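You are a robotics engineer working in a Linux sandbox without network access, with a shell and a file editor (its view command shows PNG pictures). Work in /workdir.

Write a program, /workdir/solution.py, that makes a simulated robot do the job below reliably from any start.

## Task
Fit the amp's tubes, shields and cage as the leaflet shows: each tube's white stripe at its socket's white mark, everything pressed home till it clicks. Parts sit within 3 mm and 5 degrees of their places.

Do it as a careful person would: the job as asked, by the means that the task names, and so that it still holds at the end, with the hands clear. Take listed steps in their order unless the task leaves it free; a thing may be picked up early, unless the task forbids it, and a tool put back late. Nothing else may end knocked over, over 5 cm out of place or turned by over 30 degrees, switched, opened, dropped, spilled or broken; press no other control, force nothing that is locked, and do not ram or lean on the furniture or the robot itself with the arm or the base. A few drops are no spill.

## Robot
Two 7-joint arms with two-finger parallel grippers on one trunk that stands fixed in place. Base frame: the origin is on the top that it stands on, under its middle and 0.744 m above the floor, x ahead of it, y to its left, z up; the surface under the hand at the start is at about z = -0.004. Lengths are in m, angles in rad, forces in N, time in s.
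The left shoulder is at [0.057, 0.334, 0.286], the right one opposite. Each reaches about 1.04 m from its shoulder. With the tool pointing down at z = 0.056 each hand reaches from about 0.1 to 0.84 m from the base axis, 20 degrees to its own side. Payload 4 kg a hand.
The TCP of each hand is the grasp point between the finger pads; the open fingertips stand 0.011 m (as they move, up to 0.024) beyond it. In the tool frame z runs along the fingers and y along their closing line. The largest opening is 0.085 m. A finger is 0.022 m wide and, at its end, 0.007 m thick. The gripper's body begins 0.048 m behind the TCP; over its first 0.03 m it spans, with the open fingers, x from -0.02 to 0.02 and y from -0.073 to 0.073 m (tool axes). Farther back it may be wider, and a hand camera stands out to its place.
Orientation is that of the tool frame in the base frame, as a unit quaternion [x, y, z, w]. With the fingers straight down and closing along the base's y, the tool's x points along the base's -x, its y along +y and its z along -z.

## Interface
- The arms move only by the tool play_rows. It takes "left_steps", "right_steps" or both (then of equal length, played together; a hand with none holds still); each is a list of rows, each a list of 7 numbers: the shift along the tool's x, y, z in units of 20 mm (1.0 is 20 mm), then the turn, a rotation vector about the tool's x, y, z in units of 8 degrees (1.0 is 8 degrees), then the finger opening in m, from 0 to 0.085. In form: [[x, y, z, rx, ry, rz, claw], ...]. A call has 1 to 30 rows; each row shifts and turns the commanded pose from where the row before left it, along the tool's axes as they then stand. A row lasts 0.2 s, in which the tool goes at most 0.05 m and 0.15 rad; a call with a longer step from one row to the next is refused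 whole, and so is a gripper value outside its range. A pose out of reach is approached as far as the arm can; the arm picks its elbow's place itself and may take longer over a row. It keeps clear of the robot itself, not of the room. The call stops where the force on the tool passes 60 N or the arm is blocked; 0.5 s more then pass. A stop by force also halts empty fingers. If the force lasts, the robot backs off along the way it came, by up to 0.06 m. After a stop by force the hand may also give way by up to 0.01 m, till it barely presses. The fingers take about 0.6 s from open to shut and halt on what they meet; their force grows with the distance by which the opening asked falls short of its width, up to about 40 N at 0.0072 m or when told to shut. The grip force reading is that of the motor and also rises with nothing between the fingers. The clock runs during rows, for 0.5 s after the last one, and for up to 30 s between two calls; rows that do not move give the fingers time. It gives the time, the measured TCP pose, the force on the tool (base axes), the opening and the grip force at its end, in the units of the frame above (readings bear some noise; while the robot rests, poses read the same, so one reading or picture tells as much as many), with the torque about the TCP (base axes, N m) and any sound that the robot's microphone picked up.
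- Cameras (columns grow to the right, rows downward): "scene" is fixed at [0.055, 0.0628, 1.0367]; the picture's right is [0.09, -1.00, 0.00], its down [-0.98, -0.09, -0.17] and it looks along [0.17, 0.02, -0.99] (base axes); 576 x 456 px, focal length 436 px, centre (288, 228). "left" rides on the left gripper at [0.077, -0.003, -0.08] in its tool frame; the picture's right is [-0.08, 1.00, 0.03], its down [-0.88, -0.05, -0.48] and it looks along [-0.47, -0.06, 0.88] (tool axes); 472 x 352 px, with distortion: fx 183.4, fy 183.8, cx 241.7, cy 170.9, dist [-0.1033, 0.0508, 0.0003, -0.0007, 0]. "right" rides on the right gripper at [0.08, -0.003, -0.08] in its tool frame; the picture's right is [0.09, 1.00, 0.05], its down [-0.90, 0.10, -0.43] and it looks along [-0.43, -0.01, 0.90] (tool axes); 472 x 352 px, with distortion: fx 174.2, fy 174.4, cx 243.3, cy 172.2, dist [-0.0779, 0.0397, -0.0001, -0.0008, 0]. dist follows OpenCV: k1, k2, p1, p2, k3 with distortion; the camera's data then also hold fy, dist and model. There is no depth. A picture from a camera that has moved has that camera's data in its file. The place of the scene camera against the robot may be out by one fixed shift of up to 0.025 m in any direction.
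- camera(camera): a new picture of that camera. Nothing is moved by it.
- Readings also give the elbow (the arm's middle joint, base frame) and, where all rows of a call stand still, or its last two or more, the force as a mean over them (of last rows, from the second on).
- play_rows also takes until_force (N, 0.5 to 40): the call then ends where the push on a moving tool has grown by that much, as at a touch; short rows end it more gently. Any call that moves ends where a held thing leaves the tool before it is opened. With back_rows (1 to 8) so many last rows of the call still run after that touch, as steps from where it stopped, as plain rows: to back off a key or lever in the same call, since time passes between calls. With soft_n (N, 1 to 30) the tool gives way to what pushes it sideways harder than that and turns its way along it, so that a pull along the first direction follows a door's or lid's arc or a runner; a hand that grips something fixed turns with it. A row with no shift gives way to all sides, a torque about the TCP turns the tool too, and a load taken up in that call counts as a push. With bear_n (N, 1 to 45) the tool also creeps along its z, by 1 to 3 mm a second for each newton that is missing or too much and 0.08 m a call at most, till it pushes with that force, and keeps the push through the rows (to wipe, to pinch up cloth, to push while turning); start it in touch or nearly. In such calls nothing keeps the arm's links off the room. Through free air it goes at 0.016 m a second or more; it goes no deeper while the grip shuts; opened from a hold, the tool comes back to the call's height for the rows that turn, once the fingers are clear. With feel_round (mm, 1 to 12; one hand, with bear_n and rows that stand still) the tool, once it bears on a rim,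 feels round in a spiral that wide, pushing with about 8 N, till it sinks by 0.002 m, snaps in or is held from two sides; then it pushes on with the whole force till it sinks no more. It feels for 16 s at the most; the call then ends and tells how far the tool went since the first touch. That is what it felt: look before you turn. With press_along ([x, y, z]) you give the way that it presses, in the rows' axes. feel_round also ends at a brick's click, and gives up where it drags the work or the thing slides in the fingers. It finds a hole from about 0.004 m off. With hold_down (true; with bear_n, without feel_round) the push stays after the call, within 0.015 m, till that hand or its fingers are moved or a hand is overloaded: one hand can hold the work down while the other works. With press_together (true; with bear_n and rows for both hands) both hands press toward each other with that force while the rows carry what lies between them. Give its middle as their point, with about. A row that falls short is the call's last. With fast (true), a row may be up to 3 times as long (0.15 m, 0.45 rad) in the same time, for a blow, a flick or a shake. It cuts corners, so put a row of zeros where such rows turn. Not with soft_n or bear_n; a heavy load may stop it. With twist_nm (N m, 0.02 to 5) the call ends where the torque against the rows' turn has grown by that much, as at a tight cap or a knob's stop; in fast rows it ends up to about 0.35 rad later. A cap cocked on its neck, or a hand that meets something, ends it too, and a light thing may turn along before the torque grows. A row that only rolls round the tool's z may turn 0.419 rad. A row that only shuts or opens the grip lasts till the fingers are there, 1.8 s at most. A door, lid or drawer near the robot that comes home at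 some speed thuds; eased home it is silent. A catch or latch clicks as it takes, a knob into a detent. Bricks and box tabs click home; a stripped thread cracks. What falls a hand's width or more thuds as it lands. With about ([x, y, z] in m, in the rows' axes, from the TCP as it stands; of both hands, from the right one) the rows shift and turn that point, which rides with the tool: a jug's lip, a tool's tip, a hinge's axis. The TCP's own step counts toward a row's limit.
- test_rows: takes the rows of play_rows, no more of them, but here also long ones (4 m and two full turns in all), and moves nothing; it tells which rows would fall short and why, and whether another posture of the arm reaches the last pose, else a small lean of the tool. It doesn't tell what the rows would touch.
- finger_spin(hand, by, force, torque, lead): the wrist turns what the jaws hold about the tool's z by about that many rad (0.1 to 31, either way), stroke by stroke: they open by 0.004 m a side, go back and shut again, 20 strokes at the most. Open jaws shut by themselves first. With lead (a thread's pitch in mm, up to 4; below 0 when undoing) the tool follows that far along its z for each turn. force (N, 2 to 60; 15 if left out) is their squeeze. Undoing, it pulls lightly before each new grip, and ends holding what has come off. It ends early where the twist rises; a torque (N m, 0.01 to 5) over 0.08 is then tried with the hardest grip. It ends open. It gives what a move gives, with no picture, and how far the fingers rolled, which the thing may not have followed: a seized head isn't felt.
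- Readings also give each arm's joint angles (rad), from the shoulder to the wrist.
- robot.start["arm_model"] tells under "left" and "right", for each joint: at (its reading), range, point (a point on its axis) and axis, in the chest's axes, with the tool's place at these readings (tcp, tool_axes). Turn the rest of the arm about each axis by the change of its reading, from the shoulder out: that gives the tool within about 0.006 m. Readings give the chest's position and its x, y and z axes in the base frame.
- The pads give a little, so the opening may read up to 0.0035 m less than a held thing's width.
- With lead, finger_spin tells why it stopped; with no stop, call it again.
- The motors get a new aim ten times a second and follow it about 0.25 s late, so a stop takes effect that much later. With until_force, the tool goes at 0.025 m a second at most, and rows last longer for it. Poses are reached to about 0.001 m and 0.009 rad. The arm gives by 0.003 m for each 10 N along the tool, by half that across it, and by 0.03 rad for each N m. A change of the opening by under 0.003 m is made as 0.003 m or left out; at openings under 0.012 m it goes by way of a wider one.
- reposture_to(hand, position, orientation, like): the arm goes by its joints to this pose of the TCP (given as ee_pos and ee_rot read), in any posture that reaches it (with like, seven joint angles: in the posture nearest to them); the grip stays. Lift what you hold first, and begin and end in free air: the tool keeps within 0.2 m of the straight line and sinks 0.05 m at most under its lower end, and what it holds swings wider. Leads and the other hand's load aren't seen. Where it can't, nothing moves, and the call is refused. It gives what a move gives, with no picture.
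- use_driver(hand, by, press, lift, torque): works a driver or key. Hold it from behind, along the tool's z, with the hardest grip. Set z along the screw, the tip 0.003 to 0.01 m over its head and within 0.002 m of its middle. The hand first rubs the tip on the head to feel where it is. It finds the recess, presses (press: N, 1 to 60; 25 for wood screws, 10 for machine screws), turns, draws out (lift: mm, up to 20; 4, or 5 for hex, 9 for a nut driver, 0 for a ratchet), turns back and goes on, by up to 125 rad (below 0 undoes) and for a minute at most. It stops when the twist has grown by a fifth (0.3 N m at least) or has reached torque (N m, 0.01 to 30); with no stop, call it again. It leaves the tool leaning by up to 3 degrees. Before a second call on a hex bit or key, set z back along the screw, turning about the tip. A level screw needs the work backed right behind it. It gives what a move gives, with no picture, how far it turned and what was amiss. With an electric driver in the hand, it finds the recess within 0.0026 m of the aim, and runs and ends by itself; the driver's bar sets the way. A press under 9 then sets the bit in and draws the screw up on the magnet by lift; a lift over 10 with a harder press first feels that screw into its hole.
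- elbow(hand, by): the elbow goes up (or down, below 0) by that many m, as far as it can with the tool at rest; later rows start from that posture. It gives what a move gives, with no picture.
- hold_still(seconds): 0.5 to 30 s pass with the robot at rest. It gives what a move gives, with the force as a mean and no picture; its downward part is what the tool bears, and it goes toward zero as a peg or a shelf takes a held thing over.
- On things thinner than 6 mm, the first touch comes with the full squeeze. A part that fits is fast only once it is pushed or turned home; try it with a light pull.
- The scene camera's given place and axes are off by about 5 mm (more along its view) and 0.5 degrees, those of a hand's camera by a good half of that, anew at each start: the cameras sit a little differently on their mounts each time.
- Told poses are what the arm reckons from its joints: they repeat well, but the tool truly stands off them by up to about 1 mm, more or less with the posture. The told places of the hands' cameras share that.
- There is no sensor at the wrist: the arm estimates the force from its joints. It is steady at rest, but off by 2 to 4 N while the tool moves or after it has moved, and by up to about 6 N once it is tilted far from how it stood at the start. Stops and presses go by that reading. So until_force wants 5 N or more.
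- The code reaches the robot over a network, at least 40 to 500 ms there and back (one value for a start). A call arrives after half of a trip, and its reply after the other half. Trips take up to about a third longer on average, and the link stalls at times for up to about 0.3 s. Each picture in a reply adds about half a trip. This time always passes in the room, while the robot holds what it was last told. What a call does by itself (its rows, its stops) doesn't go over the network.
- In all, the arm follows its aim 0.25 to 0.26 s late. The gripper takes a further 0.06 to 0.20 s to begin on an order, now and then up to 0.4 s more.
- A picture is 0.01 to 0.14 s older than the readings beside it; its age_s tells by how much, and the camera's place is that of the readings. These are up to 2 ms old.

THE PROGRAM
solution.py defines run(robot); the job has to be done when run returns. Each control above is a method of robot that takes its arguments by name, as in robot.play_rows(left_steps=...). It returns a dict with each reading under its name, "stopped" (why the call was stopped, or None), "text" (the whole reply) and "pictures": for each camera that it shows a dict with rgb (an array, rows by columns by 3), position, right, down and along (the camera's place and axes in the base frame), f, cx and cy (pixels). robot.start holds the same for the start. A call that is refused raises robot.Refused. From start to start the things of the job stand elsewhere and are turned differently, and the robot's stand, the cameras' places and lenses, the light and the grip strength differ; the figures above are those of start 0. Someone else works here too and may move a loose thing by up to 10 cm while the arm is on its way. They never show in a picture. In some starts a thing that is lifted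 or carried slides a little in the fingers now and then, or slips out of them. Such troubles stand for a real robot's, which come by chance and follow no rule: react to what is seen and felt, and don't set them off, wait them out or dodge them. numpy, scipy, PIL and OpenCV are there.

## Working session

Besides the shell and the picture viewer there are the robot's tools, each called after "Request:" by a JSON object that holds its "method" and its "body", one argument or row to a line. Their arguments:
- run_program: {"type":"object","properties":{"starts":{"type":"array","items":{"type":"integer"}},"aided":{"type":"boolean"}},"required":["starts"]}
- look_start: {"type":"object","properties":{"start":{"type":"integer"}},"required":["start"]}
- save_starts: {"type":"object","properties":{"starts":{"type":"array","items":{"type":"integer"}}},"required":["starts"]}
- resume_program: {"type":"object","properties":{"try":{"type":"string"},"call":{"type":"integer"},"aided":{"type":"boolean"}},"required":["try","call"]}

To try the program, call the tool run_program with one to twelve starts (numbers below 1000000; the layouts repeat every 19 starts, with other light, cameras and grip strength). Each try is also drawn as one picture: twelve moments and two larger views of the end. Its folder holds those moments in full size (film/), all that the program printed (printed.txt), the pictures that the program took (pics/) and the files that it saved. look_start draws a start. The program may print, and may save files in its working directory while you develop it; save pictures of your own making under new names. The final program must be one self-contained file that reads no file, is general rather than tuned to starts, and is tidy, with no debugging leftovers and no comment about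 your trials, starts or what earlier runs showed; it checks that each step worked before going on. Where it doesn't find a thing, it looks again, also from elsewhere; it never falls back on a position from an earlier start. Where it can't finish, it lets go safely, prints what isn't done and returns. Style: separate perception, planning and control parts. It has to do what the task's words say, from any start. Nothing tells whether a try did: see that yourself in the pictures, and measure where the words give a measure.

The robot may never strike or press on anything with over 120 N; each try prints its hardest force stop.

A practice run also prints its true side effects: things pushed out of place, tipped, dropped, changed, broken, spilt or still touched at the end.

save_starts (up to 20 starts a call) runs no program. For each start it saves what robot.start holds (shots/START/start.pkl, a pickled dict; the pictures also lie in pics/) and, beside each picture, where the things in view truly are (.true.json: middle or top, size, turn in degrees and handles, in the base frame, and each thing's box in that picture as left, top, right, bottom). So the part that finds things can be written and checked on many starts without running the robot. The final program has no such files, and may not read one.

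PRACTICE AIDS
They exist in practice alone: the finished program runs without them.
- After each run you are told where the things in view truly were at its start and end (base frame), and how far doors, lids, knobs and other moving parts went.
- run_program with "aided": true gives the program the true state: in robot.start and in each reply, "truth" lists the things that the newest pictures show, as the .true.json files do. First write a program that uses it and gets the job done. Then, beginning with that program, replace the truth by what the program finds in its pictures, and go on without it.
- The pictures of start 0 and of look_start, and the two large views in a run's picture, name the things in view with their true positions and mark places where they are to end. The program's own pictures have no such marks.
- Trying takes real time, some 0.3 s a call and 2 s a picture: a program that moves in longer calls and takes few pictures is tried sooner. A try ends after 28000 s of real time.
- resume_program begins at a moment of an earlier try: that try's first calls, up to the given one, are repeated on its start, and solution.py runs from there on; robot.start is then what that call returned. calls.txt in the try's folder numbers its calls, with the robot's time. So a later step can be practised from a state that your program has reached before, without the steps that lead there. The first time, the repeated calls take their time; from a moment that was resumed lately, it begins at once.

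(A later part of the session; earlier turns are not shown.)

```bash
cd /workdir; ls runs/030_start65 | head -20; lg(){ sed 's/TRUTH.*//' runs/$1/log.txt | grep -v -e ' roll ' -e checkpoint; }; lg 030_start65 | grep rectifier | cut -c1-250; echo; lg 030_start44 | grep -B32 -m1 "does not go" | cut -c1-230; cat runs/030*/log.txt | grep -e refused -e flipped -e wayout | cut -c1-260
```

```text
__pycache__
calls.txt
film
film.png
log.txt
n
pics
printed.txt
sol_copy.py
solution.py
4 c114 t238 cpu24 r206 survey  found=((rectifier 0.45 [0.3606 0.2504 0.0526]) (power tube 0.42 [0.3039 0.2487 0.0493]) (cage 0.57 [ 0.4397 -0.3253  0.0229]) (preamp tube 0.51 [0.47   0.2591 0.0114]) (preamp tube 0.42 [0.1893 0.2466 0.0114]) (shield 0
92 c407 t894 cpu49 r834 examine rectifier score=0.475 shift=[-0.0002 -0.0003  0.0018] ends=None 
93 c407 t894 cpu49 r834 grasp rectifier cost=0.08071
94 c411 t904 cpu49 r840 confirm rectifier score=0.5173 like=0.8032 shift=[0.0002 0.0007 0.    ] 
106 c440 t947 cpu50 r885 turned rectifier hand=left score=0.4573 shift=[-0.0004 -0.0004  0.0013] both=(0.4219 0) 
107 c440 t947 cpu50 r885 inspect rectifier hand=left foot=[-0.0009 -0.0005  0.0874] axis=[ 0.0122  0.0031 -0.9999] stripe=2.466 ev=(0.47442785 0.011373147) at=[0.2308 0.0172 0.149 ] drift=0.02769
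108 c448 t984 cpu50 r920 hold rectifier hand=left slid=0.0016 match=0.29380903 
109 c448 t984 cpu50 r920 turned rectifier hand=left score=0.5641 shift=[-0.0014  0.     -0.001 ] both=(0.4459 0) 
110 c448 t984 cpu50 r920 lineup rectifier hand=left count=2 slid=(True True) foot=[-0.0039 -0.0002 -0.0011] tilt=[3.1299 0.2477] score=0.5641 offset=[-0.0013 -0.0001 -0.    ] 
111 c451 t989 cpu51 r928 hold rectifier hand=left slid=0 match=0.57164514 
116 c471 t1029 cpu51 r957 verify rectifier score=0.2945 shift=[ 0.0006 -0.0005  0.    ] stripe=-5.943 followed=(0.3672 0.000907) 
117 c471 t1029 cpu51 r957 setback  text=the stripe of the rectifier is not seen at its mark
119 c484 t1060 cpu51 r976 verify rectifier score=0.3824 shift=[-0.0006 -0.      0.    ] stripe=-4.718 followed=(0.3811 0.0009462) 

213 c1202 t3011 cpu207 r2481 shut  hand=left width=0.0388 expected=0.03861 force=[ 0.6 -0.1  1.8]
214 c1214 t3047 cpu208 r2517 offer shield hand=left score=0.5005 shift=[ 0.0045 -0.0015  0.0019] both=(0.555 0) 
215 c1214 t3047 cpu208 r2517 setback  text=the right hand can't get at the top of the shield
217 c1227 t3078 cpu209 r2547 offer shield hand=left score=0.4885 shift=[ 0.0002  0.001  -0.0007] both=(0.4789 0) 
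218 c1231 t3085 cpu209 r2554 offer shield hand=left score=0.5622 shift=[-0.0005  0.0001  0.0006] both=(0.5257 0) 
219 c1235 t3093 cpu209 r2561 reach  hand=right stopped=None short=0.0001195 force=[ 1.9 -2.4 -0.8]
220 c1236 t3095 cpu209 r2563 shut  hand=right width=0.0384 expected=0.03861 force=[ 2.5 -1.3 -1.3]
227 c1257 t3131 cpu210 r2601 turned shield hand=right score=0.5135 shift=[ 0.002  -0.0002  0.0022] both=(0.4426 0) 
228 c1257 t3131 cpu210 r2601 inspect shield hand=right foot=[ 0.0015 -0.0005  0.0775] axis=[ 0.012   0.0086 -0.9999] stripe=0 ev=(1.2192533 0.0) at=[ 0.2209 -0.0599  0.1574] drift=0.2777
229 c1267 t3170 cpu210 r2641 hold shield hand=right slid=0.0064 match=0.37190264 
230 c1267 t3170 cpu211 r2641 turned shield hand=right score=0.6708 shift=[ 0.0006  0.0001 -0.0019] both=(0.4817 0) 
231 c1267 t3170 cpu211 r2641 lineup shield hand=right count=2 slid=(True True) foot=[ 0.0002  0.0003 -0.0019] tilt=[ 0.6148 -0.3326] score=0.6708 offset=[0. 0. 0.] 
232 c1270 t3175 cpu211 r2646 hold shield hand=right slid=0 match=0.73709 
233 c1272 t3178 cpu211 r2650 lower  spot=[0. 0. 0.] height=0.07877 force=[ 0.3 -1.5 -0.1] click=False off=[ 0.0002 -0.0002  0.0788]
234 c1275 t3181 cpu211 r2654 lower  spot=[0.0012 0.     0.    ] height=0.07847 force=[ 0.4 -1.   1.8] click=False off=[-0.0003  0.0001  0.0785]
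235 c1278 t3185 cpu211 r2657 lower  spot=[0.0006 0.001  0.    ] height=0.07857 force=[ 0.  -1.8  1.6] click=False off=[ 0.0003 -0.0004  0.0786]
236 c1281 t3189 cpu211 r2661 lower  spot=[-0.0006  0.001   0.    ] height=0.07857 force=[ 0.8 -0.3  1.9] click=False off=[0.0002 0.0008 0.0786]
237 c1284 t3192 cpu211 r2665 lower  spot=[-0.0012  0.      0.    ] height=0.07847 force=[ 0.2 -3.   2. ] click=False off=[-0.0001 -0.0001  0.0785]
238 c1287 t3196 cpu211 r2669 lower  spot=[-0.0006 -0.001   0.    ] height=0.07847 force=[ 0.1 -1.4  0.9] click=False off=[-0.0002 -0.0003  0.0785]
239 c1290 t3200 cpu211 r2673 lower  spot=[ 0.0006 -0.001   0.    ] height=0.07847 force=[-0.1 -0.6  2.1] click=False off=[-0.0001  0.0003  0.0785]
240 c1293 t3204 cpu211 r2677 lower  spot=[0. 0. 0.] height=0.07827 force=[ 1.2 -1.3  0.7] click=False off=[0.0004 0.0002 0.0783]
241 c1296 t3207 cpu211 r2681 lower  spot=[0.0023 0.     0.    ] height=0.07817 force=[ 0.7 -2.   2.7] click=False off=[-0.0001 -0.0004  0.0782]
242 c1299 t3211 cpu211 r2686 lower  spot=[0.0019 0.0014 0.    ] height=0.07817 force=[ 0.2 -0.7  1.1] click=False off=[ 0.0001 -0.0005  0.0782]
243 c1302 t3215 cpu211 r2690 lower  spot=[0.0007 0.0022 0.    ] height=0.07827 force=[ 0.6 -1.3  1.2] click=False off=[0.0003 0.0004 0.0783]
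244 c1305 t3218 cpu211 r2694 lower  spot=[-0.0007  0.0022  0.    ] height=0.07847 force=[ 0.3 -1.3  2.1] click=False off=[0.0001 0.0003 0.0785]
245 c1308 t3222 cpu211 r2698 lower  spot=[-0.0019  0.0014  0.    ] height=0.07847 force=[ 1.7 -1.6  2.6] click=False off=[ 0.0001 -0.0006  0.0785]
246 c1311 t3226 cpu211 r2702 lower  spot=[-0.0023  0.      0.    ] height=0.07817 force=[-1.1 -1.3  1.3] click=False off=[0.0001 0.0009 0.0782]
247 c1314 t3230 cpu211 r2706 lower  spot=[-0.0019 -0.0014  0.    ] height=0.07817 force=[-1.3 -1.3  1.4] click=False off=[0.0003 0.0002 0.0782]
248 c1317 t3233 cpu211 r2709 lower  spot=[-0.0007 -0.0022  0.    ] height=0.07807 force=[ 0.1 -1.4  1.4] click=False off=[-0.0003 -0.0005  0.0781]
249 c1320 t3237 cpu211 r2713 lower  spot=[ 0.0007 -0.0022  0.    ] height=0.07817 force=[ 0.  -1.   1.9] click=False off=[-0.0002  0.0001  0.0782]
250 c1323 t3241 cpu211 r2717 lower  spot=[ 0.0019 -0.0014  0.    ] height=0.07827 force=[ 0.2 -0.3  2.7] click=False off=[0.0001 0.0005 0.0783]
251 c1325 t3242 cpu211 r2719 hold shield hand=right slid=-0.0004 match=0.72956336 
252 c1326 t3244 cpu211 r2721 setback  text=the shield does not go onto its seat
99 c485 t1033 cpu102 r1034 refused  hand=right a=[-0.56   1.529 -2.159  2.374  1.089  1.148  2.524] b=[-0.053   1.0998 -1.8653  1.7341  0.9316  1.7282 -1.8091] text=it found no way there; nothing moved
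175 c1017 t2578 cpu188 r2161 refused  hand=right a=[ 0.401  0.604 -0.864  2.382  0.185  0.757 -0.862] b=[-0.6575  0.6182 -2.0944  2.1114  0.9698  0.8123  2.4386] text=it found no way there; nothing moved
396 c1778 t4119 cpu223 r3554 refused  hand=left a=[ 0.771  0.283 -0.105  2.225 -1.759  0.463  0.021] b=[ 0.6179  0.1873  0.0015  2.3661 -0.7828  0.6165  2.79  ] text=it found no way there; nothing moved
91 c413 t925 cpu70 r914 refused  hand=left a=[ 0.063  0.559 -1.492  2.386  1.325  0.656 -2.761] b=[ 0.1821  0.8244 -1.434   1.5454  0.8203  1.49    2.5225] text=it found no way there; nothing moved
170 c761 t1673 cpu111 r1551 refused  hand=right a=[-2.297 -1.023 -1.504  2.328 -0.948  1.436  0.682] b=[-1.6142 -0.0345 -1.0551  2.3858 -0.7409  1.0898 -0.1257] text=it found no way there; nothing moved
55 c255 t603 cpu87 r720 refused  hand=right a=[ 0.45   0.476 -0.005  2.423 -1.431  0.784  2.784] b=[ 0.8163  0.2824  0.0009  1.8161  0.0362  1.0123 -0.7857] text=it found no way there; nothing moved
145 c652 t1494 cpu157 r1462 refused  hand=left a=[-0.3    0.857 -1.93   2.253  0.929  1.154  2.616] b=[-1.0989  1.081  -0.8474  2.4381 -0.2538  0.6543 -1.2882] text=it found no way there; nothing moved
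84 c357 t881 cpu103 r943 refused  hand=left a=[ 0.096  0.571 -1.459  2.386  1.361  0.656 -2.775] b=[ 0.1837  0.8387 -1.423   1.5734  0.8283  1.4575  2.2568] text=it found no way there; nothing moved
120 c472 t1152 cpu113 r1171 refused  hand=right a=[ 0.372  0.428 -0.031  2.414 -1.323  0.798  2.784] b=[ 0.7659  0.1903  0.0012  1.8761  0.0426  1.0562 -0.8719] text=it found no way there; nothing moved
81 c357 t919 cpu57 r916 refused  hand=left a=[-0.229  0.316 -1.632  2.267  0.737  0.562 -2.131] b=[ 0.3381  0.7097 -1.164   1.5084  0.6626  1.3604  1.5714] text=it found no way there; nothing moved
55 c285 t619 cpu45 r602 refused  hand=right a=[ 0.005  0.227 -1.309  2.281  0.62   0.424 -1.934] b=[ 0.4678  0.6557 -0.7906  1.4527  0.4331  1.242   1.8188] text=it found no way there; nothing moved
195 c858 t1908 cpu96 r1650 refused  hand=left a=[ 0.815  0.241 -0.236  2.159 -1.686  0.363 -0.173] b=[-0.5845 -0.3358 -1.3747  2.2741 -0.8393  0.6735  2.79  ] text=it found no way there; nothing moved
196 c858 t1908 cpu96 r1650 refused  hand=left a=[ 0.815  0.241 -0.236  2.159 -1.686  0.363 -0.173] b=[ 0.1153 -0.0474 -0.8054  2.2165 -1.2626  0.5183  1.3085] text=it found no way there; nothing moved
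197 c860 t1917 cpu96 r1659 refused  hand=left a=[ 0.178 -0.044 -0.749  2.215 -1.251  0.51   1.297] b=[-0.5845 -0.3358 -1.3747  2.2741 -0.8393  0.6735  2.79  ] text=it found no way there; nothing moved
133 c556 t1316 cpu90 r1280 refused  hand=right a=[ 0.37   0.419 -0.023  2.407 -1.299  0.815  2.789] b=[ 0.7852  0.18    0.0014  1.8561  0.0888  1.0846 -1.4129] text=it found no way there; nothing moved
234 c1025 t2407 cpu152 r2161 refused  hand=left a=[ 0.742 -0.161 -0.482  2.042 -0.71   0.492 -1.461] b=[ 0.3756  0.2458  0.0017  2.3433 -1.1042  0.9137 -2.79  ] text=it found no way there; nothing moved
257 c1219 t2835 cpu181 r2444 refused  hand=right a=[-0.131  1.131 -0.979  2.187 -1.431  0.56   0.717] b=[-0.1181  0.2559 -1.0609  2.1039 -0.2298  0.6876  2.79  ] text=it found no way there; nothing moved
157 c771 t1794 cpu233 r1732 refused  hand=right a=[ 0.026  0.899 -1.422  2.34   0.892  1.168  2.19 ] b=[-0.0849  0.7115 -1.8911  2.3374  1.1884  1.0214 -1.3013] text=it found no way there; nothing moved
222 c990 t2564 cpu182 r2241 refused  hand=right a=[-0.188  1.005 -0.972  1.798 -0.918  0.824  0.698] b=[-0.2829  0.4171 -1.3701  2.1031  0.1099  0.6702  2.79  ] text=it found no way there; nothing moved
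```

```bash
cd /workdir; ls; wc -l src/*
```

```text
__pycache__
dev
pics
runs
shots
solution.py
src
start0
v
   145 src/a_head.py
   135 src/b_kit.py
   150 src/c_view.py
   158 src/cc_edges.py
   105 src/d_amp.py
   207 src/e_parts.py
   329 src/f_bench.py
   105 src/g_held.py
   106 src/m_arm.py
   279 src/n_world.py
   253 src/p_grasp.py
   125 src/q_shove.py
   141 src/r_body.py
   187 src/s_scout.py
   362 src/t_hands.py
    86 src/u_job.py
  2873 total
```

```bash
cd /workdir; cat src/t_hands.py
```

```text
# ======================================================================================
# Control: handling the parts
# ======================================================================================

EASY_GRASP = 2.5
SLIDE = 0.001
SPOTS = np.vstack([np.zeros(3), 0.0012 * heading(angles_to(360, 60)), np.zeros(3), 0.0023 * heading(angles_to(360, 36))])


class Handler:
    """Picks, passes and seats one part at a time.

    `held` is given in the tool frame of `hand`; `sight` is that hand's view of it when it was last measured.
    `has_slid` tells if it slid since it was inspected, and `setbacks` what went wrong since the hand took it.
    """

    def __init__(self, body, scout):
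        self.body, self.scout = body, scout
        self.hand = self.held = self.sight = None
        self.holder_shift, self.has_slid, self.setbacks = np.zeros(3), False, 0

    def hold(self, hand, part):
        if hand != self.hand:
            self.sight, self.setbacks = None, 0
        self.hand, self.held = hand, part
        self.body.loads = {name: part_balls(part) if name == hand else NO_BALLS for name in HANDS}

    def let_go(self, play):
        """Opens the holding hand a little and draws it back along its fingers."""
        body, hand = self.body, self.hand
        body.grip(hand, body.width(hand) + play)
        self.hold(None, None)
        body.back_off(hand)

    def reach_in(self, hand, grasp):
        """Moves the open jaws from the approach round a thing and shuts them; backs out if that fails."""
        body = self.body
        stopped = (body.glide(hand, grasp.approach)
                   or body.glide(hand, grasp.tool @ pose(EZ * -0.05))
                   or body.glide(hand, grasp.tool, 0.004, until_force=9))
        short = -(inverse(grasp.tool) @ body.tool(hand))[2, 3]
        note("reach", hand=hand, stopped=stopped, short=short, force=body.force(hand))  # DEV
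        if not stopped or short < 0.005:
            width = body.grip(hand, 0)
            note("shut", hand=hand, width=width, expected=grasp.width, force=body.force(hand))  # DEV
            if max(grasp.width - 0.0045, EMPTY) < width < grasp.width + 0.004:
                return
        body.grip(hand, grasp.opening)
        body.glide(hand, grasp.approach, 0.012)
        raise Setback(f"the {hand} hand did not get its grip")

    # ---- from the bench

    def grasp_for(self, part):
        return plan_grasp(grasps_of(part), self.body.stances(hands_for(part.middle)), self.scout.solids(part, 0))

    def go_to(self, grasp):
        self.scout.park(other(grasp.hand))
        self.body.grip(grasp.hand, grasp.opening)
        self.scout.travel(grasp.hand, grasp.approach, grasp.posture)

    def pick(self, kind):
        """Lifts the handiest loose part of a kind, after making room round it if need be."""
        body, scout = self.body, self.scout
        choices = {part: self.grasp_for(part) for part in scout.bench.loose if part.kind is kind}
        if not choices:
            raise Setback(f"no {kind.name} is in sight")
        part = min(choices, key=lambda p: (choices[p].cost if choices[p] else 9) - 3 * p.score)
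        for shoves in range(5):
            scout.examine(part)
            grasp = self.grasp_for(part)
            note("grasp", grasp=grasp, cost=grasp and grasp.cost, bench=scout.bench, part=part)  # DEV
            if grasp is not None and grasp.cost < EASY_GRASP + 0.4 * shoves:
                break
            shove = plan_shove(part, scout.bench, body.stances(hands_for(part.middle)), self.holder_shift)
            if shove is None:
                break
            self.shove(shove)
            grasp = None
        if grasp is None:
            raise Setback(f"there is no room to grasp the {kind.name}")
        self.go_to(grasp)
        scout.confirm(part, grasp.hand)
        self.reach_in(grasp.hand, grasp)
        scout.bench.loose.remove(part)
        self.hold(grasp.hand, part.moved(inverse(body.aims[grasp.hand])))
        if stopped := body.glide(grasp.hand, pose(EZ * scout.bench.headroom(part)) @ grasp.tool, 0.012):
            raise Setback(f"lifting the {kind.name} was stopped: {stopped}")

    def shove(self, shove):
        """Slides the holder in the jaws, or a part under the fingertips."""
        body, bench, grasp, hand = self.body, self.scout.bench, shove.grasp, shove.grasp.hand
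        self.go_to(grasp)
        if shove.part is None:
            self.reach_in(hand, grasp)
        else:
            self.scout.confirm(shove.part, hand)
            body.glide(hand, pose(EZ * 0.012) @ grasp.tool, 0.012)
            touched = body.glide(hand, pose(EZ * -0.012) @ grasp.tool, 0.002, until_force=6)
            note("touch", stopped=touched, height=body.tool(hand)[2, 3] - grasp.tool[2, 3], force=body.force(hand))  # DEV
            if not touched:
                body.back_off(hand)
                raise Setback(f"the fingertips missed the {shove.part.kind.name}")
            body.shift(hand, EZ * -0.003)
        start, aim = body.tool(hand), body.aims[hand]
        stations = [aim] + [motion @ aim for motion in shove.motions]
        stopped = (  # DEV
        body.play(hand, [step for a, b in zip(stations, stations[1:]) for step in interpolate(a, b, 0.004, 0.05)],
                  until_force=22)
        )  # DEV
        motion = on_level(body.tool(hand) @ inverse(start), start[:3, 3])
        note("shove", what=shove.part and shove.part.kind.name, plan=shove.shift, stopped=stopped, force=body.force(hand), went=body.tool(hand)[:3, 3] - start[:3, 3], views=[body.picture(hand)])  # DEV
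        if shove.part is None:
            body.grip(hand, grasp.opening)
            self.holder_shift += carry(motion, bench.holder[:3, 3]) - bench.holder[:3, 3] + rotvec(motion[:3, :3])
            bench.move_holder(motion)
        else:
            body.shift(hand, EZ * 0.018, 0.004)
            shove.part.frame = motion @ shove.part.frame
        body.back_off(hand)

    # ---- between the hands

    def hand_over(self):
        """Passes the held part to the other hand, which takes it by its top."""
        body, scout, giver, taker = self.body, self.scout, self.hand, other(self.hand)
        name = self.held.kind.name
        scout.park(taker)
        body.grip(taker, OPEN)
        offer = body.choose(plan_handovers(self.held, body.stance(giver), body.stance(taker), scout.solids(),
                                           scout.bench.amp.bench))
        if offer is None:
            raise Setback("the hands find no place to meet")
        scout.travel(giver, *offer)
        part = self.held.moved(body.tool(giver))
        round_axis = axes_from(part.axis, body.tool(giver)[:3, 2]) * (0.24 if part.kind is CAGE else 0.17)
        views = []
        for sign in (1, -1):
            bearings = np.radians(grid((35, 50, 65), (60 * sign, 90 * sign, 30 * sign)))
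            views += scout.look(taker, part.middle, [round_axis @ bearing(around, up) for up, around in bearings])
        self.refit_held(views + [body.picture(giver)])
        part = self.held.moved(body.tool(giver))
        grasp = plan_receipt(part, body.stance(giver), body.stance(taker), scout.solids())
        if grasp is None:
            raise Setback(f"the {taker} hand can't get at the top of the {name}")
        scout.travel(taker, grasp.approach, grasp.posture)
        self.refit_held(views + [body.picture(hand) for hand in HANDS])
        offered = self.held.moved(body.tool(giver))
        body.grip(taker, grasp.opening)
        self.reach_in(taker, grasp.moved(offered.frame @ inverse(part.frame)))
        self.let_go(0.018)
        self.hold(taker, offered.moved(inverse(body.aims[taker])))
        scout.park(giver)

    def refit_held(self, views, least=SEEN_HELD):
        """Measures anew how the part is held. Gives the views in the holding hand's frame."""
        raw = views  # DEV
        before, views = self.held, [view.seen_from(self.hand) for view in views]
        found = find_held(before, views)
        note("offer" if least == SEEN_HELD else "turned", hand=self.hand, part=self.held, found=found, views=raw, score=found.score, shift=found.middle - self.held.middle, both=DEBUG["held"])  # DEV
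        if found.score < least:
            raise Setback(f"the {found.kind.name} is not seen in the hand")
        self.hold(self.hand, found)
        if found.axis @ before.axis < 0.9:
            raise Setback(f"the {found.kind.name} has swung round in the fingers")
        return views

    def inspect(self):
        """Turns the held part before the other hand's camera to measure how it is held."""
        body, scout, hand, watcher = self.body, self.scout, self.hand, other(self.hand)
        kind = self.held.kind
        scout.park(watcher)
        body.grip(watcher, OPEN)
        showing = body.choose(plan_showings(self.held, body.stance(hand), body.stance(watcher), scout.solids(),
                                            scout.bench.amp.bench))
        if showing is None:
            raise Setback(f"there is no room to look at the {kind.name}")
        (tool, posture), viewpoint = showing
        scout.travel(hand, tool, posture)
        scout.travel(watcher, *viewpoint)
        sight, views = body.picture(hand).seen_from(hand), []
        for angle in angles_to(360, 40 if kind.is_tube else 60):
            body.roll(hand, tool, posture, -np.copysign(angle, posture[6]))
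            views.append(body.picture(watcher))
        views = self.refit_held(views, FOUND)
        stripe = stripe_angle(self.held, views) if kind.is_tube else 0.0
        note("inspect", hand=hand, part=self.held, foot=self.held.frame[:3, 3], axis=self.held.axis, stripe=stripe, ev=DEBUG.get("stripe"), at=tool[:3, 3], drift=np.abs(body.posture(hand) - posture)[:6].max())  # DEV
        if stripe is None:
            raise Setback(f"the stripe of the {kind.name} is not seen")
        found = fit_part(self.held, [slide(EZ * 0.004)], views + [sight] * 2, (), (1.0, 0.5, 0.25))
        self.hold(hand, replace(found, frame=found.frame @ spin(stripe)))
        self.sight, self.has_slid = sight, False
        scout.park(watcher)

    def slid(self, view):
        slid = slid_by(self.held, self.sight, view.seen_from(self.hand))  # DEV
        note("hold", part=self.held, hand=self.hand, views=[view], slid=slid, match=DEBUG["slid"].max())  # DEV
        return slid_by(self.held, self.sight, view.seen_from(self.hand))

    def check_hold(self):
        """Makes sure that the part is still held as it was measured."""
        if abs(self.slid(self.body.picture(self.hand))) > SLIDE or self.body.width(self.hand) < self.held.radius:
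            self.has_slid = True
            raise Setback(f"the {self.held.kind.name} has slid in the fingers")

    # ---- onto the amp

    def hover(self, seat):
        """Brings the held part over its seat. Gives the tool pose that seats it."""
        body, scout, hand, kind = self.body, self.scout, self.hand, seat.kind
        turns = angles_to(360, {SHIELD: 30, CAGE: 180}.get(kind, 360))
        rise = max(scout.bench.headroom(seat), 0.09)
        placing = plan_placing(self.held, [seat.frame @ spin(angle) for angle in turns], rise,
                               body.mover(hand, scout.solids()))
        if placing is None:
            raise Setback(f"the {hand} arm can't reach the seat of the {kind.name}")
        tool, posture = placing
        scout.travel(hand, pose(EZ * rise) @ tool, posture)
        return tool

    def line_up(self, tool):
        """Has the other hand's camera look once more at a part that hangs above a tool pose. Gives the pose put right.

        The earlier measure is the finer one, and stands unless the part has slid since.
        """
        body, bench, hand, before = self.body, self.scout.bench, self.hand, self.held
        rise, goal = pose(EZ * (body.aims[hand][2, 3] - tool[2, 3])), tool @ before.frame
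        views = self.scout.look_at_load(other(hand), before.moved(body.tool(hand)), body.stance(hand).sweep_to(tool))
        own = body.picture(hand)
        self.has_slid |= self.sight is None or abs(self.slid(own)) > SLIDE
        raw, was = views + [own], self.has_slid  # DEV
        self.sight = self.refit_held(views + [own], FOUND)[-1]
        self.has_slid |= len(views) > 0 and np.linalg.norm(self.held.frame[:2, 3] - before.frame[:2, 3]) > 0.003
        note("lineup", hand=hand, part=before, found=self.held, views=raw, count=len(views), slid=(was, self.has_slid), foot=self.held.frame[:3, 3] - before.frame[:3, 3], tilt=np.degrees(self.held.axis - before.axis)[:2], score=self.held.score, offset=socket_offset(own, bench.amp, len(bench.seated)), goal=Part(before.kind, 1, goal), bench=bench)  # DEV
        if not self.has_slid:
            self.hold(hand, before)
            goal = pose(socket_offset(own, bench.amp, len(bench.seated))) @ goal
        tool = goal @ inverse(self.held.frame)
        body.glide(hand, rise @ tool)
        body.has_clicked = False
        return tool

    def insert(self, seat):
        """Lowers the held part onto its seat, presses it home and lets go."""
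        body, scout, hand, kind = self.body, self.scout, self.hand, seat.kind
        tool = self.line_up(self.hover(seat))
        above, held = body.aims[hand], self.held
        try:
            body.glide(hand, pose(EZ * 0.018) @ tool, 0.005, until_force=7)
            self.check_hold()
            if (tool := self.lower(tool)) is None:
                self.check_hold()
                scout.is_amp_in_doubt = True
                raise Setback(f"the {kind.name} does not go onto its seat")
            force = self.press(hand, tool[2, 3] - 0.0025, 44)
            if not body.has_clicked:
                height = body.tool(hand)[2, 3] - tool[2, 3] - self.slid(body.picture(hand))
                if force < 10 or height > kind.lead_in + 0.002:
                    scout.is_amp_in_doubt = True
                    raise Setback(f"the {kind.name} has missed its seat")
        except Setback:
            if not body.has_clicked:
                body.glide(hand, above, 0.01)
                raise
        regrasp = Grasp(body.aims[hand], body.width(hand) + 0.009, body.width(hand))
        self.let_go(0.009)
        if not body.has_clicked:
            self.press_top(hand, seat)
        if not body.has_clicked:
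            body.grip(hand, regrasp.opening)
            self.reach_in(hand, regrasp)
            self.hold(hand, held)
            body.glide(hand, above, 0.01)
            raise Setback(f"the {kind.name} did not click home")
        scout.bench.seated.append(seat)
        scout.has_part_fallen = False

    def lower(self, tool):
        """Feels the way down to a tool pose, trying spots round it. Gives the pose where the part went in, or None."""
        body, hand, kind = self.body, self.hand, self.held.kind
        limit = kind.lead_in
        for spot in SPOTS:
            aim = pose(spot) @ tool
            body.glide(hand, pose(EZ * (body.aims[hand][2, 3] - tool[2, 3])) @ aim)
            body.glide(hand, pose(EZ * -0.002) @ aim, 0.003, until_force=7)
            height = body.tool(hand)[2, 3] - tool[2, 3]
            note("lower", spot=spot, height=height, force=body.force(hand), click=body.has_clicked, off=body.tool(hand)[:3, 3] - aim[:3, 3])  # DEV
            if body.has_clicked or height < limit:
                return aim
            limit = np.clip(height - 0.0025, limit, kind.lead_in + 0.002)
            body.glide(hand, pose(EZ * (height + 0.004)) @ aim)
        return None

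    def press(self, hand, lowest, hardest):
        """Pushes down harder step by step, giving way sideways, until something clicks.

        Then eases off, and gives the hardest push.
        """
        body, pushes = self.body, []
        while len(pushes) < 16:
            force = body.force(hand)
            pushes.append(force[2])
            if body.has_clicked or force[2] > hardest or body.tool(hand)[2, 3] < lowest:
                break
            body.shift(hand, 0.00012 * force * [1, 1, 0] - 0.002 * EZ)
        note("pressed", pushes=np.round(pushes), click=body.has_clicked, force=force, over=body.tool(hand)[2, 3] - lowest)  # DEV
        body.shift(hand, EZ * max(body.tool(hand)[2, 3] - body.aims[hand][2, 3], 0))
        return max(pushes)

    def press_top(self, hand, seat):
        """Presses a part that stands loose on its seat with the fingertips, which can't slip on it."""
        body = self.body
        opening = 2 * seat.kind.top_radius * seat.scale - 0.021
        top = seat.point(EZ * seat.kind.length) + EZ * fingertip(opening)
        tool = pose(top, axes_from(-EZ, body.tool(hand)[:3, 0]))
        body.grip(hand, opening)
        body.glide(hand, pose(EZ * 0.02) @ tool)
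        if body.glide(hand, pose(EZ * -0.008) @ tool, 0.003, until_force=7):
            self.press(hand, top[2] - 0.006, 48)
        body.back_off(hand)

    def put_down(self):
        """Sets the held part down where there is room."""
        body, scout, hand = self.body, self.scout, self.hand
        scout.park(other(hand))
        place = body.choose(plan_put_downs(self.held, scout.bench, body.stance(hand), body.stance(other(hand))))
        if place is None:
            raise Setback(f"there is no room to put the {self.held.kind.name} down")
        tool, posture = place
        note("putdown", hand=hand, at=self.held.moved(tool).middle)  # DEV
        scout.travel(hand, pose(EZ * 0.07) @ tool, posture)
        if not scout.bench.in_holder(self.held.moved(tool)):
            body.glide(hand, pose(EZ * -0.008) @ tool, 0.003, until_force=6)
        else:
            self.stand_in_holder(tool)
        scout.bench.loose.append(self.held.moved(tool))
        self.let_go(0.014)
        body.grip(hand, OPEN)

    def stand_in_holder(self, tool):
        """Lowers the held tube until its pins are in the hole; on the hole's rim it would topple."""
        body, hand = self.body, self.hand
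        tool, above = self.line_up(tool), body.aims[hand]
        if self.lower(tool) is None:
            body.glide(hand, above, 0.01)
            raise Setback(f"the {self.held.kind.name} does not go into the holder")

    def recover(self):
        """After a setback: finds out if the part is still held, and opens the hands that are empty."""
        body = self.body
        self.setbacks += 1
        if self.hand is not None and body.grip(self.hand, 0) < EMPTY:
            print(f"The {self.held.kind.name} has slipped out of the {self.hand} hand.")
            self.hold(None, None)
            self.scout.has_part_fallen = True
        if self.hand is None:
            self.scout.is_surveyed = False
        for hand in HANDS:
            if hand != self.hand:
                with suppress(Setback):
                    self.scout.park(hand)
                    body.grip(hand, OPEN)
```

```bash
cd /workdir; cat src/u_job.py src/s_scout.py
```

```text
# ======================================================================================
# The job
# ======================================================================================

class Job:
    """Takes the leaflet's steps in order, and repeats what does not work."""

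    def __init__(self, robot):
        self.body = Body(robot)
        self.scout = Scout(self.body)
        self.handler = Handler(self.body, self.scout)
        self.steps = list(STEPS)

    def persist(self, action, tries):
        """Repeats an action until it goes through. Tells if it did."""
        for attempt in range(tries):
            self.body.attempt = attempt
            checkpoint(self)  # DEV
            try:
                action()
                return True
            except Setback as setback:
                print(f"Setback: {setback}.")
                note("setback", text=str(setback))  # DEV
                self.handler.recover()
        return False

    def fit_next(self):
        """Carries the next step on from wherever it stands."""
        scout, handler, bench = self.scout, self.handler, self.scout.bench
        if handler.held is not None and handler.setbacks >= (5 if is_top_hold(handler.held) else 3):
            handler.setbacks = 0
            handler.put_down()
        if handler.held is None:
            if not scout.is_surveyed:
                scout.survey()
            handler.pick(bench.next_seat().kind)
        if not is_top_hold(handler.held):
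            handler.hand_over()
        if scout.is_amp_in_doubt:
            scout.park(handler.hand)
            scout.look_at_seat(other(handler.hand), bench.next_seat())
            handler.sight = None
        if handler.sight is None:
            handler.inspect()
        handler.insert(bench.next_seat())

    def verify(self):
        """Looks whether the part that clicked last sits as it should."""
        scout, bench = self.scout, self.scout.bench
        seat = bench.seated[-1]
        self.clear_hands()
        views = scout.look_at_seat(hands_for(seat.middle)[self.body.attempt % 2], seat)
        found = fit_part(seat, [slide(0.003 * way) for way in (EX, EY)], views, bench.screens(seat))
        stripe = stripe_angle(found, views[:2], bench.screens(seat)) if seat.kind.is_tube else 0.0
        note("verify", part=seat, found=found, views=views, bench=bench, score=found.score, shift=found.middle - seat.middle, stripe=stripe and np.degrees(stripe), followed=DEBUG["amp"])  # DEV
        if found.score < FOUND / 2 or np.linalg.norm(found.middle - seat.middle) > 0.003:
            raise Setback(f"the {seat.kind.name} is not seen on its seat")
        if stripe is None or abs(stripe) > np.radians(5):
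            raise Setback(f"the stripe of the {seat.kind.name} is not seen at its mark")

    def clear_hands(self):
        for hand in HANDS:
            self.scout.park(hand)
            if hand != self.handler.hand:
                self.body.grip(hand, OPEN)

    def work(self):
        is_ready, doubtful = self.persist(self.scout.find_amp, 4), []
        while is_ready and self.steps and self.persist(self.fit_next, 16):
            kind, _ = self.steps.pop(0)
            if not self.persist(self.verify, 3):
                doubtful.append(kind.name)
        if self.handler.held is not None:
            self.persist(self.handler.put_down, 4)
        self.persist(self.clear_hands, 3)
        if doubtful:
            print("Clicked, but not seen to sit right:", ", ".join(doubtful))
        if self.steps:
            print("Not fitted:", ", ".join(kind.name for kind, _ in self.steps))
        else:
            print("All parts have clicked home.")


def run(robot):
    Job(robot).work()
# ======================================================================================
# Control: looking about
# ======================================================================================

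# Where along the row of sockets to look, from which azimuth and elevation, and the camera's rolls.
CALIBRATION_VIEWS = [(0.03, 115, 48, range(0, 360, 30)), (0.06, 180, 62, range(0, 360, 30)),
                     (-0.06, 180, 62, range(0, 360, 30)), (0.02, 180, 80, (0, 15, -15)),
                     (0, 180, 85, (90, 75, 105)), (-0.02, 180, 80, (180, 165, 195))]


def overhead(distance):
    """Camera offsets: straight above if the arm gets there, else leaning."""
    return [distance * EZ, (distance + 0.04) * EZ] + [
        distance * bearing(azimuth, np.radians(elevation)) / np.sin(np.radians(elevation))
        for elevation in (70, 50) for azimuth in angles_to(360, 90)]


def aslant(distance, azimuth, elevation):
    """Camera offsets near a bearing, which is given in degrees."""
    return [(distance + more) * bearing(np.radians(azimuth + aside), np.radians(elevation + higher))
            for more, higher in ((0, 0), (0.03, 12)) for aside in (0, 25, -25)]


def azimuth_of(way):
    return np.degrees(np.arctan2(way[1], way[0]))


def hands_for(point):
    """Both hands, the nearer first."""
    return HANDS if point[1] > 0 else HANDS[::-1]


class Scout:
    """Takes the hands about the bench, and keeps what their cameras have found."""

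    def __init__(self, body):
        self.body, self.bench = body, None
        self.is_surveyed = self.is_amp_in_doubt = self.has_part_fallen = False

    def solids(self, without=None, headroom=0.04):
        return unknown_room() if self.bench is None else room(self.bench, headroom) + self.bench.solids(without)

    def travel(self, hand, tool, posture):
        self.body.travel(hand, tool, posture, self.solids())

    def aim_camera(self, hand, target, offsets, headroom=0.04, rolls=range(0, 360, 30), partner_balls=None):
        """Points a hand's camera at a target from one of the offsets. Tells if the hand got to any."""
        solids = self.solids(headroom=headroom)
        mover = self.body.mover(hand, solids, partner_balls)
        for tool, posture in mover.viewpoints(np.asarray(target, float), offsets, rolls)[:3]:
            with suppress(NoWay):
                self.body.travel(hand, tool, posture, solids)
                return True
        return False

    def look(self, hand, *aim):
        """A list with the picture from an aimed camera, empty if it can't be aimed so."""
        return [self.body.picture(hand)] if self.aim_camera(hand, *aim) else []

    def park(self, hand, tries=4):
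        """Takes a hand up and to its side; where it finds no way there, it first edges into the open."""
        body, place = self.body, np.array([0.38, 0.4 if hand == "left" else -0.4, 0.36])
        if np.linalg.norm(body.tool(hand)[:3, 3] - place) < 0.01:
            return
        mover = body.mover(hand, self.solids())
        tools = [pose(place, DOWN) @ spin(angle) for angle in angles_to(360, 90)]
        for (posture, _), tool in sorted(((reachable(mover, [tool]), tool) for tool in tools), key=lambda o: o[0][1]):
            if posture is not None:
                with suppress(NoWay):
                    return self.travel(hand, tool, posture)
        way_out = pose(body.mover(hand, self.solids()).way_out())
        note("wayout", hand=hand, way=way_out[:3, 3], q=body.posture(hand))  # DEV
        if not tries or body.glide(hand, way_out @ body.aims[hand], 0.005, until_force=12):
            raise NoWay(f"the {hand} arm can't get out of the way")
        self.park(hand, tries - 1)

    def find_amp(self):
        """Finds the amp and the leaflet, and calibrates the hand cameras on the sockets."""
        self.bench, views, amp = None, [], None
        for hand in HANDS:
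            self.park(hand)
        for hand, y in (("left", 0.0), ("left", 0.15), ("right", -0.15), ("right", 0.0)):
            self.park(other(hand))
            views += self.look(hand, (0.4, y, 0.05) + self.body.variation(0.03), aslant(0.42, 180, 75))
            if views and (amp := spot_amp(views[-1])) is not None:
                break
        else:
            raise Setback("the amp is not in sight")
        for hand, side in zip(HANDS, (1, -1)):
            self.park(other(hand))
            for y, azimuth in ((0.05, 180), (0.22, 170)):
                target = amp.point([0.2, side * y, 0.1]) + self.body.variation(0.03)
                views += self.look(hand, target, aslant(0.42, side * azimuth, 55))
        if (leaflet := find_leaflet(views, amp)) is None:
            raise Setback("the leaflet is not in sight")
        self.bench, close = Bench(amp, leaflet), []
        for hand, side in (("right", -1), ("left", 1)):
            self.park(other(hand))
            for y, azimuth, elevation, rolls in CALIBRATION_VIEWS:
                offsets = [distance * bearing(np.radians(side * azimuth), np.radians(elevation))
                           for distance in (0.17, 0.195, 0.22)]
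                close += self.look(hand, amp.point([0, side * y, SOCKET_TOP]), offsets, 0.105, rolls)
        if (amp := calibrate(close, amp, self.body.mounts)) is None:
            raise Setback("the sockets are not seen well enough")
        self.bench = Bench(amp, find_leaflet(views, amp) or leaflet)
        note("amp", amp=amp, leaflet=self.bench.leaflet, views=views + close, mounts=self.body.mounts, support=DEBUG["leaflet"])  # DEV

    def survey(self):
        """Looks over the whole bench for the wanted parts, and again from other places if one is missing."""
        bench, wanted, views = self.bench, self.bench.wanted(), []
        for shift in (0.0, 0.065):
            places = grid(np.arange(0.13, 0.6, 0.13) - shift, np.arange(-0.35, 0.43, 0.14) - shift, [bench.amp.bench])
            places += EY * bench.amp.frame[1, 3] / 2 + self.body.variation(0.03)
            places = [place for place in places if bench.leaflet.distance(place + 0.05 * EZ) > 0]
            for hand in HANDS:
                self.park(other(hand))
                for place in sorted((p for p in places if hands_for(p)[0] == hand), key=lambda p: abs(p[1])):
                    views += self.look(hand, place, overhead(0.26), 0.115)
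            bench.locate_holder(views)
            if bench.holder is not None and wanted[0].is_tube:
                views += self.look_at_holder()
            bench.survey(views, self.has_part_fallen)
            note("survey", bench=bench, views=views, wanted=wanted, found=[(p.kind.name, round(p.score, 2), p.middle) for p in bench.loose])  # DEV
            if sum(part.score > FOUND for part in bench.loose) == len(wanted):
                break
        self.is_surveyed = True

    def look_at_holder(self):
        holder, views = self.bench.holder, []
        hand = hands_for(holder[:3, 3])[0]
        self.park(other(hand))
        for azimuth, x in ((90, 0.05), (90, -0.05), (-90, 0)):
            offsets = aslant(0.25, azimuth_of(holder[:3, 0]) + azimuth, 48)
            views += self.look(hand, carry(holder, [x, 0, 0.05]), offsets, 0.115)
        return views

    def examine(self, part):
        """Fits a loose part anew from close by, and finds which end is its top."""
        bench, views = self.bench, []
        distance = 0.21 if part.kind is CAGE else 0.17
        azimuths = azimuth_of(part.axis) + np.array((0, 180, 90) if part.kind is SHIELD else (45, 165, 285))
        for hand in hands_for(part.middle):
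            self.park(other(hand))
            for offsets in [overhead(distance)] + [aslant(distance, azimuth, 52) for azimuth in azimuths]:
                views += self.look(hand, part.middle + self.body.variation(0.015), offsets)
            if len(views) > 2:
                break
        found = refine(part, views, bench.screens(part))
        note("examine", part=part, found=found, views=views, screens=bench.screens(part), score=found.score, shift=found.middle - part.middle, ends=None if part.kind.is_tube else DEBUG.get("ends"))  # DEV
        rivals = [refine(Part(kind, part.scale, part.frame), views, bench.screens(part)).score
                  for kind in TUBES if part.kind.is_tube and kind is not part.kind]
        if found.score < max(rivals + [FOUND]):
            bench.mistaken.append(part)
            raise Setback(f"the {part.kind.name} is not where it was expected")
        part.frame, part.score = found.frame, found.score
        bench.refit_near(part, views)

    def confirm(self, part, hand):
        """A last look before a hand closes in, since someone may have moved the part."""
        views = [self.body.picture(hand)]
        seen = fit_part(part, [slide(0.002 * way) for way in (EX, EY)], views)
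        note("confirm", part=part, found=seen, views=views, score=seen.score, like=likeness(seen, views), shift=seen.middle - part.middle)  # DEV
        if seen.score + 0.25 * np.sqrt(likeness(seen, views)) < 0.3:
            raise Setback(f"the {part.kind.name} has moved")

    def look_at_load(self, hand, part, partner_balls):
        """Views of the part in the other hand, from two places on this hand's side."""
        distance, views = {CAGE: 0.23, SHIELD: 0.19}.get(part.kind, 0.18), []
        for azimuths in ((60, 70, 80), (120, 110, 100)):
            offsets = [(distance + more) * bearing(*np.radians([azimuth if hand == "left" else -azimuth, elevation]))
                       for azimuth, more, elevation in grid(azimuths, (0, 0.04), (35, 20))]
            if self.aim_camera(hand, part.point(EZ * part.kind.anchor), offsets, partner_balls=partner_balls):
                views.append(self.body.picture(hand))
        return views

    def look_at_seat(self, hand, seat):
        """Views of a seat from the amp's front and from above. They also show if the amp has shifted."""
        bench, views = self.bench, []
        target = seat.point(EZ * 0.03) + self.body.variation(0.02)
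        for aside in (-30, 30):
            offsets = aslant(0.24 if seat.kind is CAGE else 0.18, azimuth_of(-bench.amp.frame[:3, 0]) + aside, 48)
            views += self.look(hand, target, offsets)
        views += self.look(hand, bench.amp.point([0, 0, SOCKET_TOP]), overhead(0.25))
        if not bench.follow_amp(views):
            raise Setback("the amp is not where it was")
        self.is_amp_in_doubt = False
        return views
```

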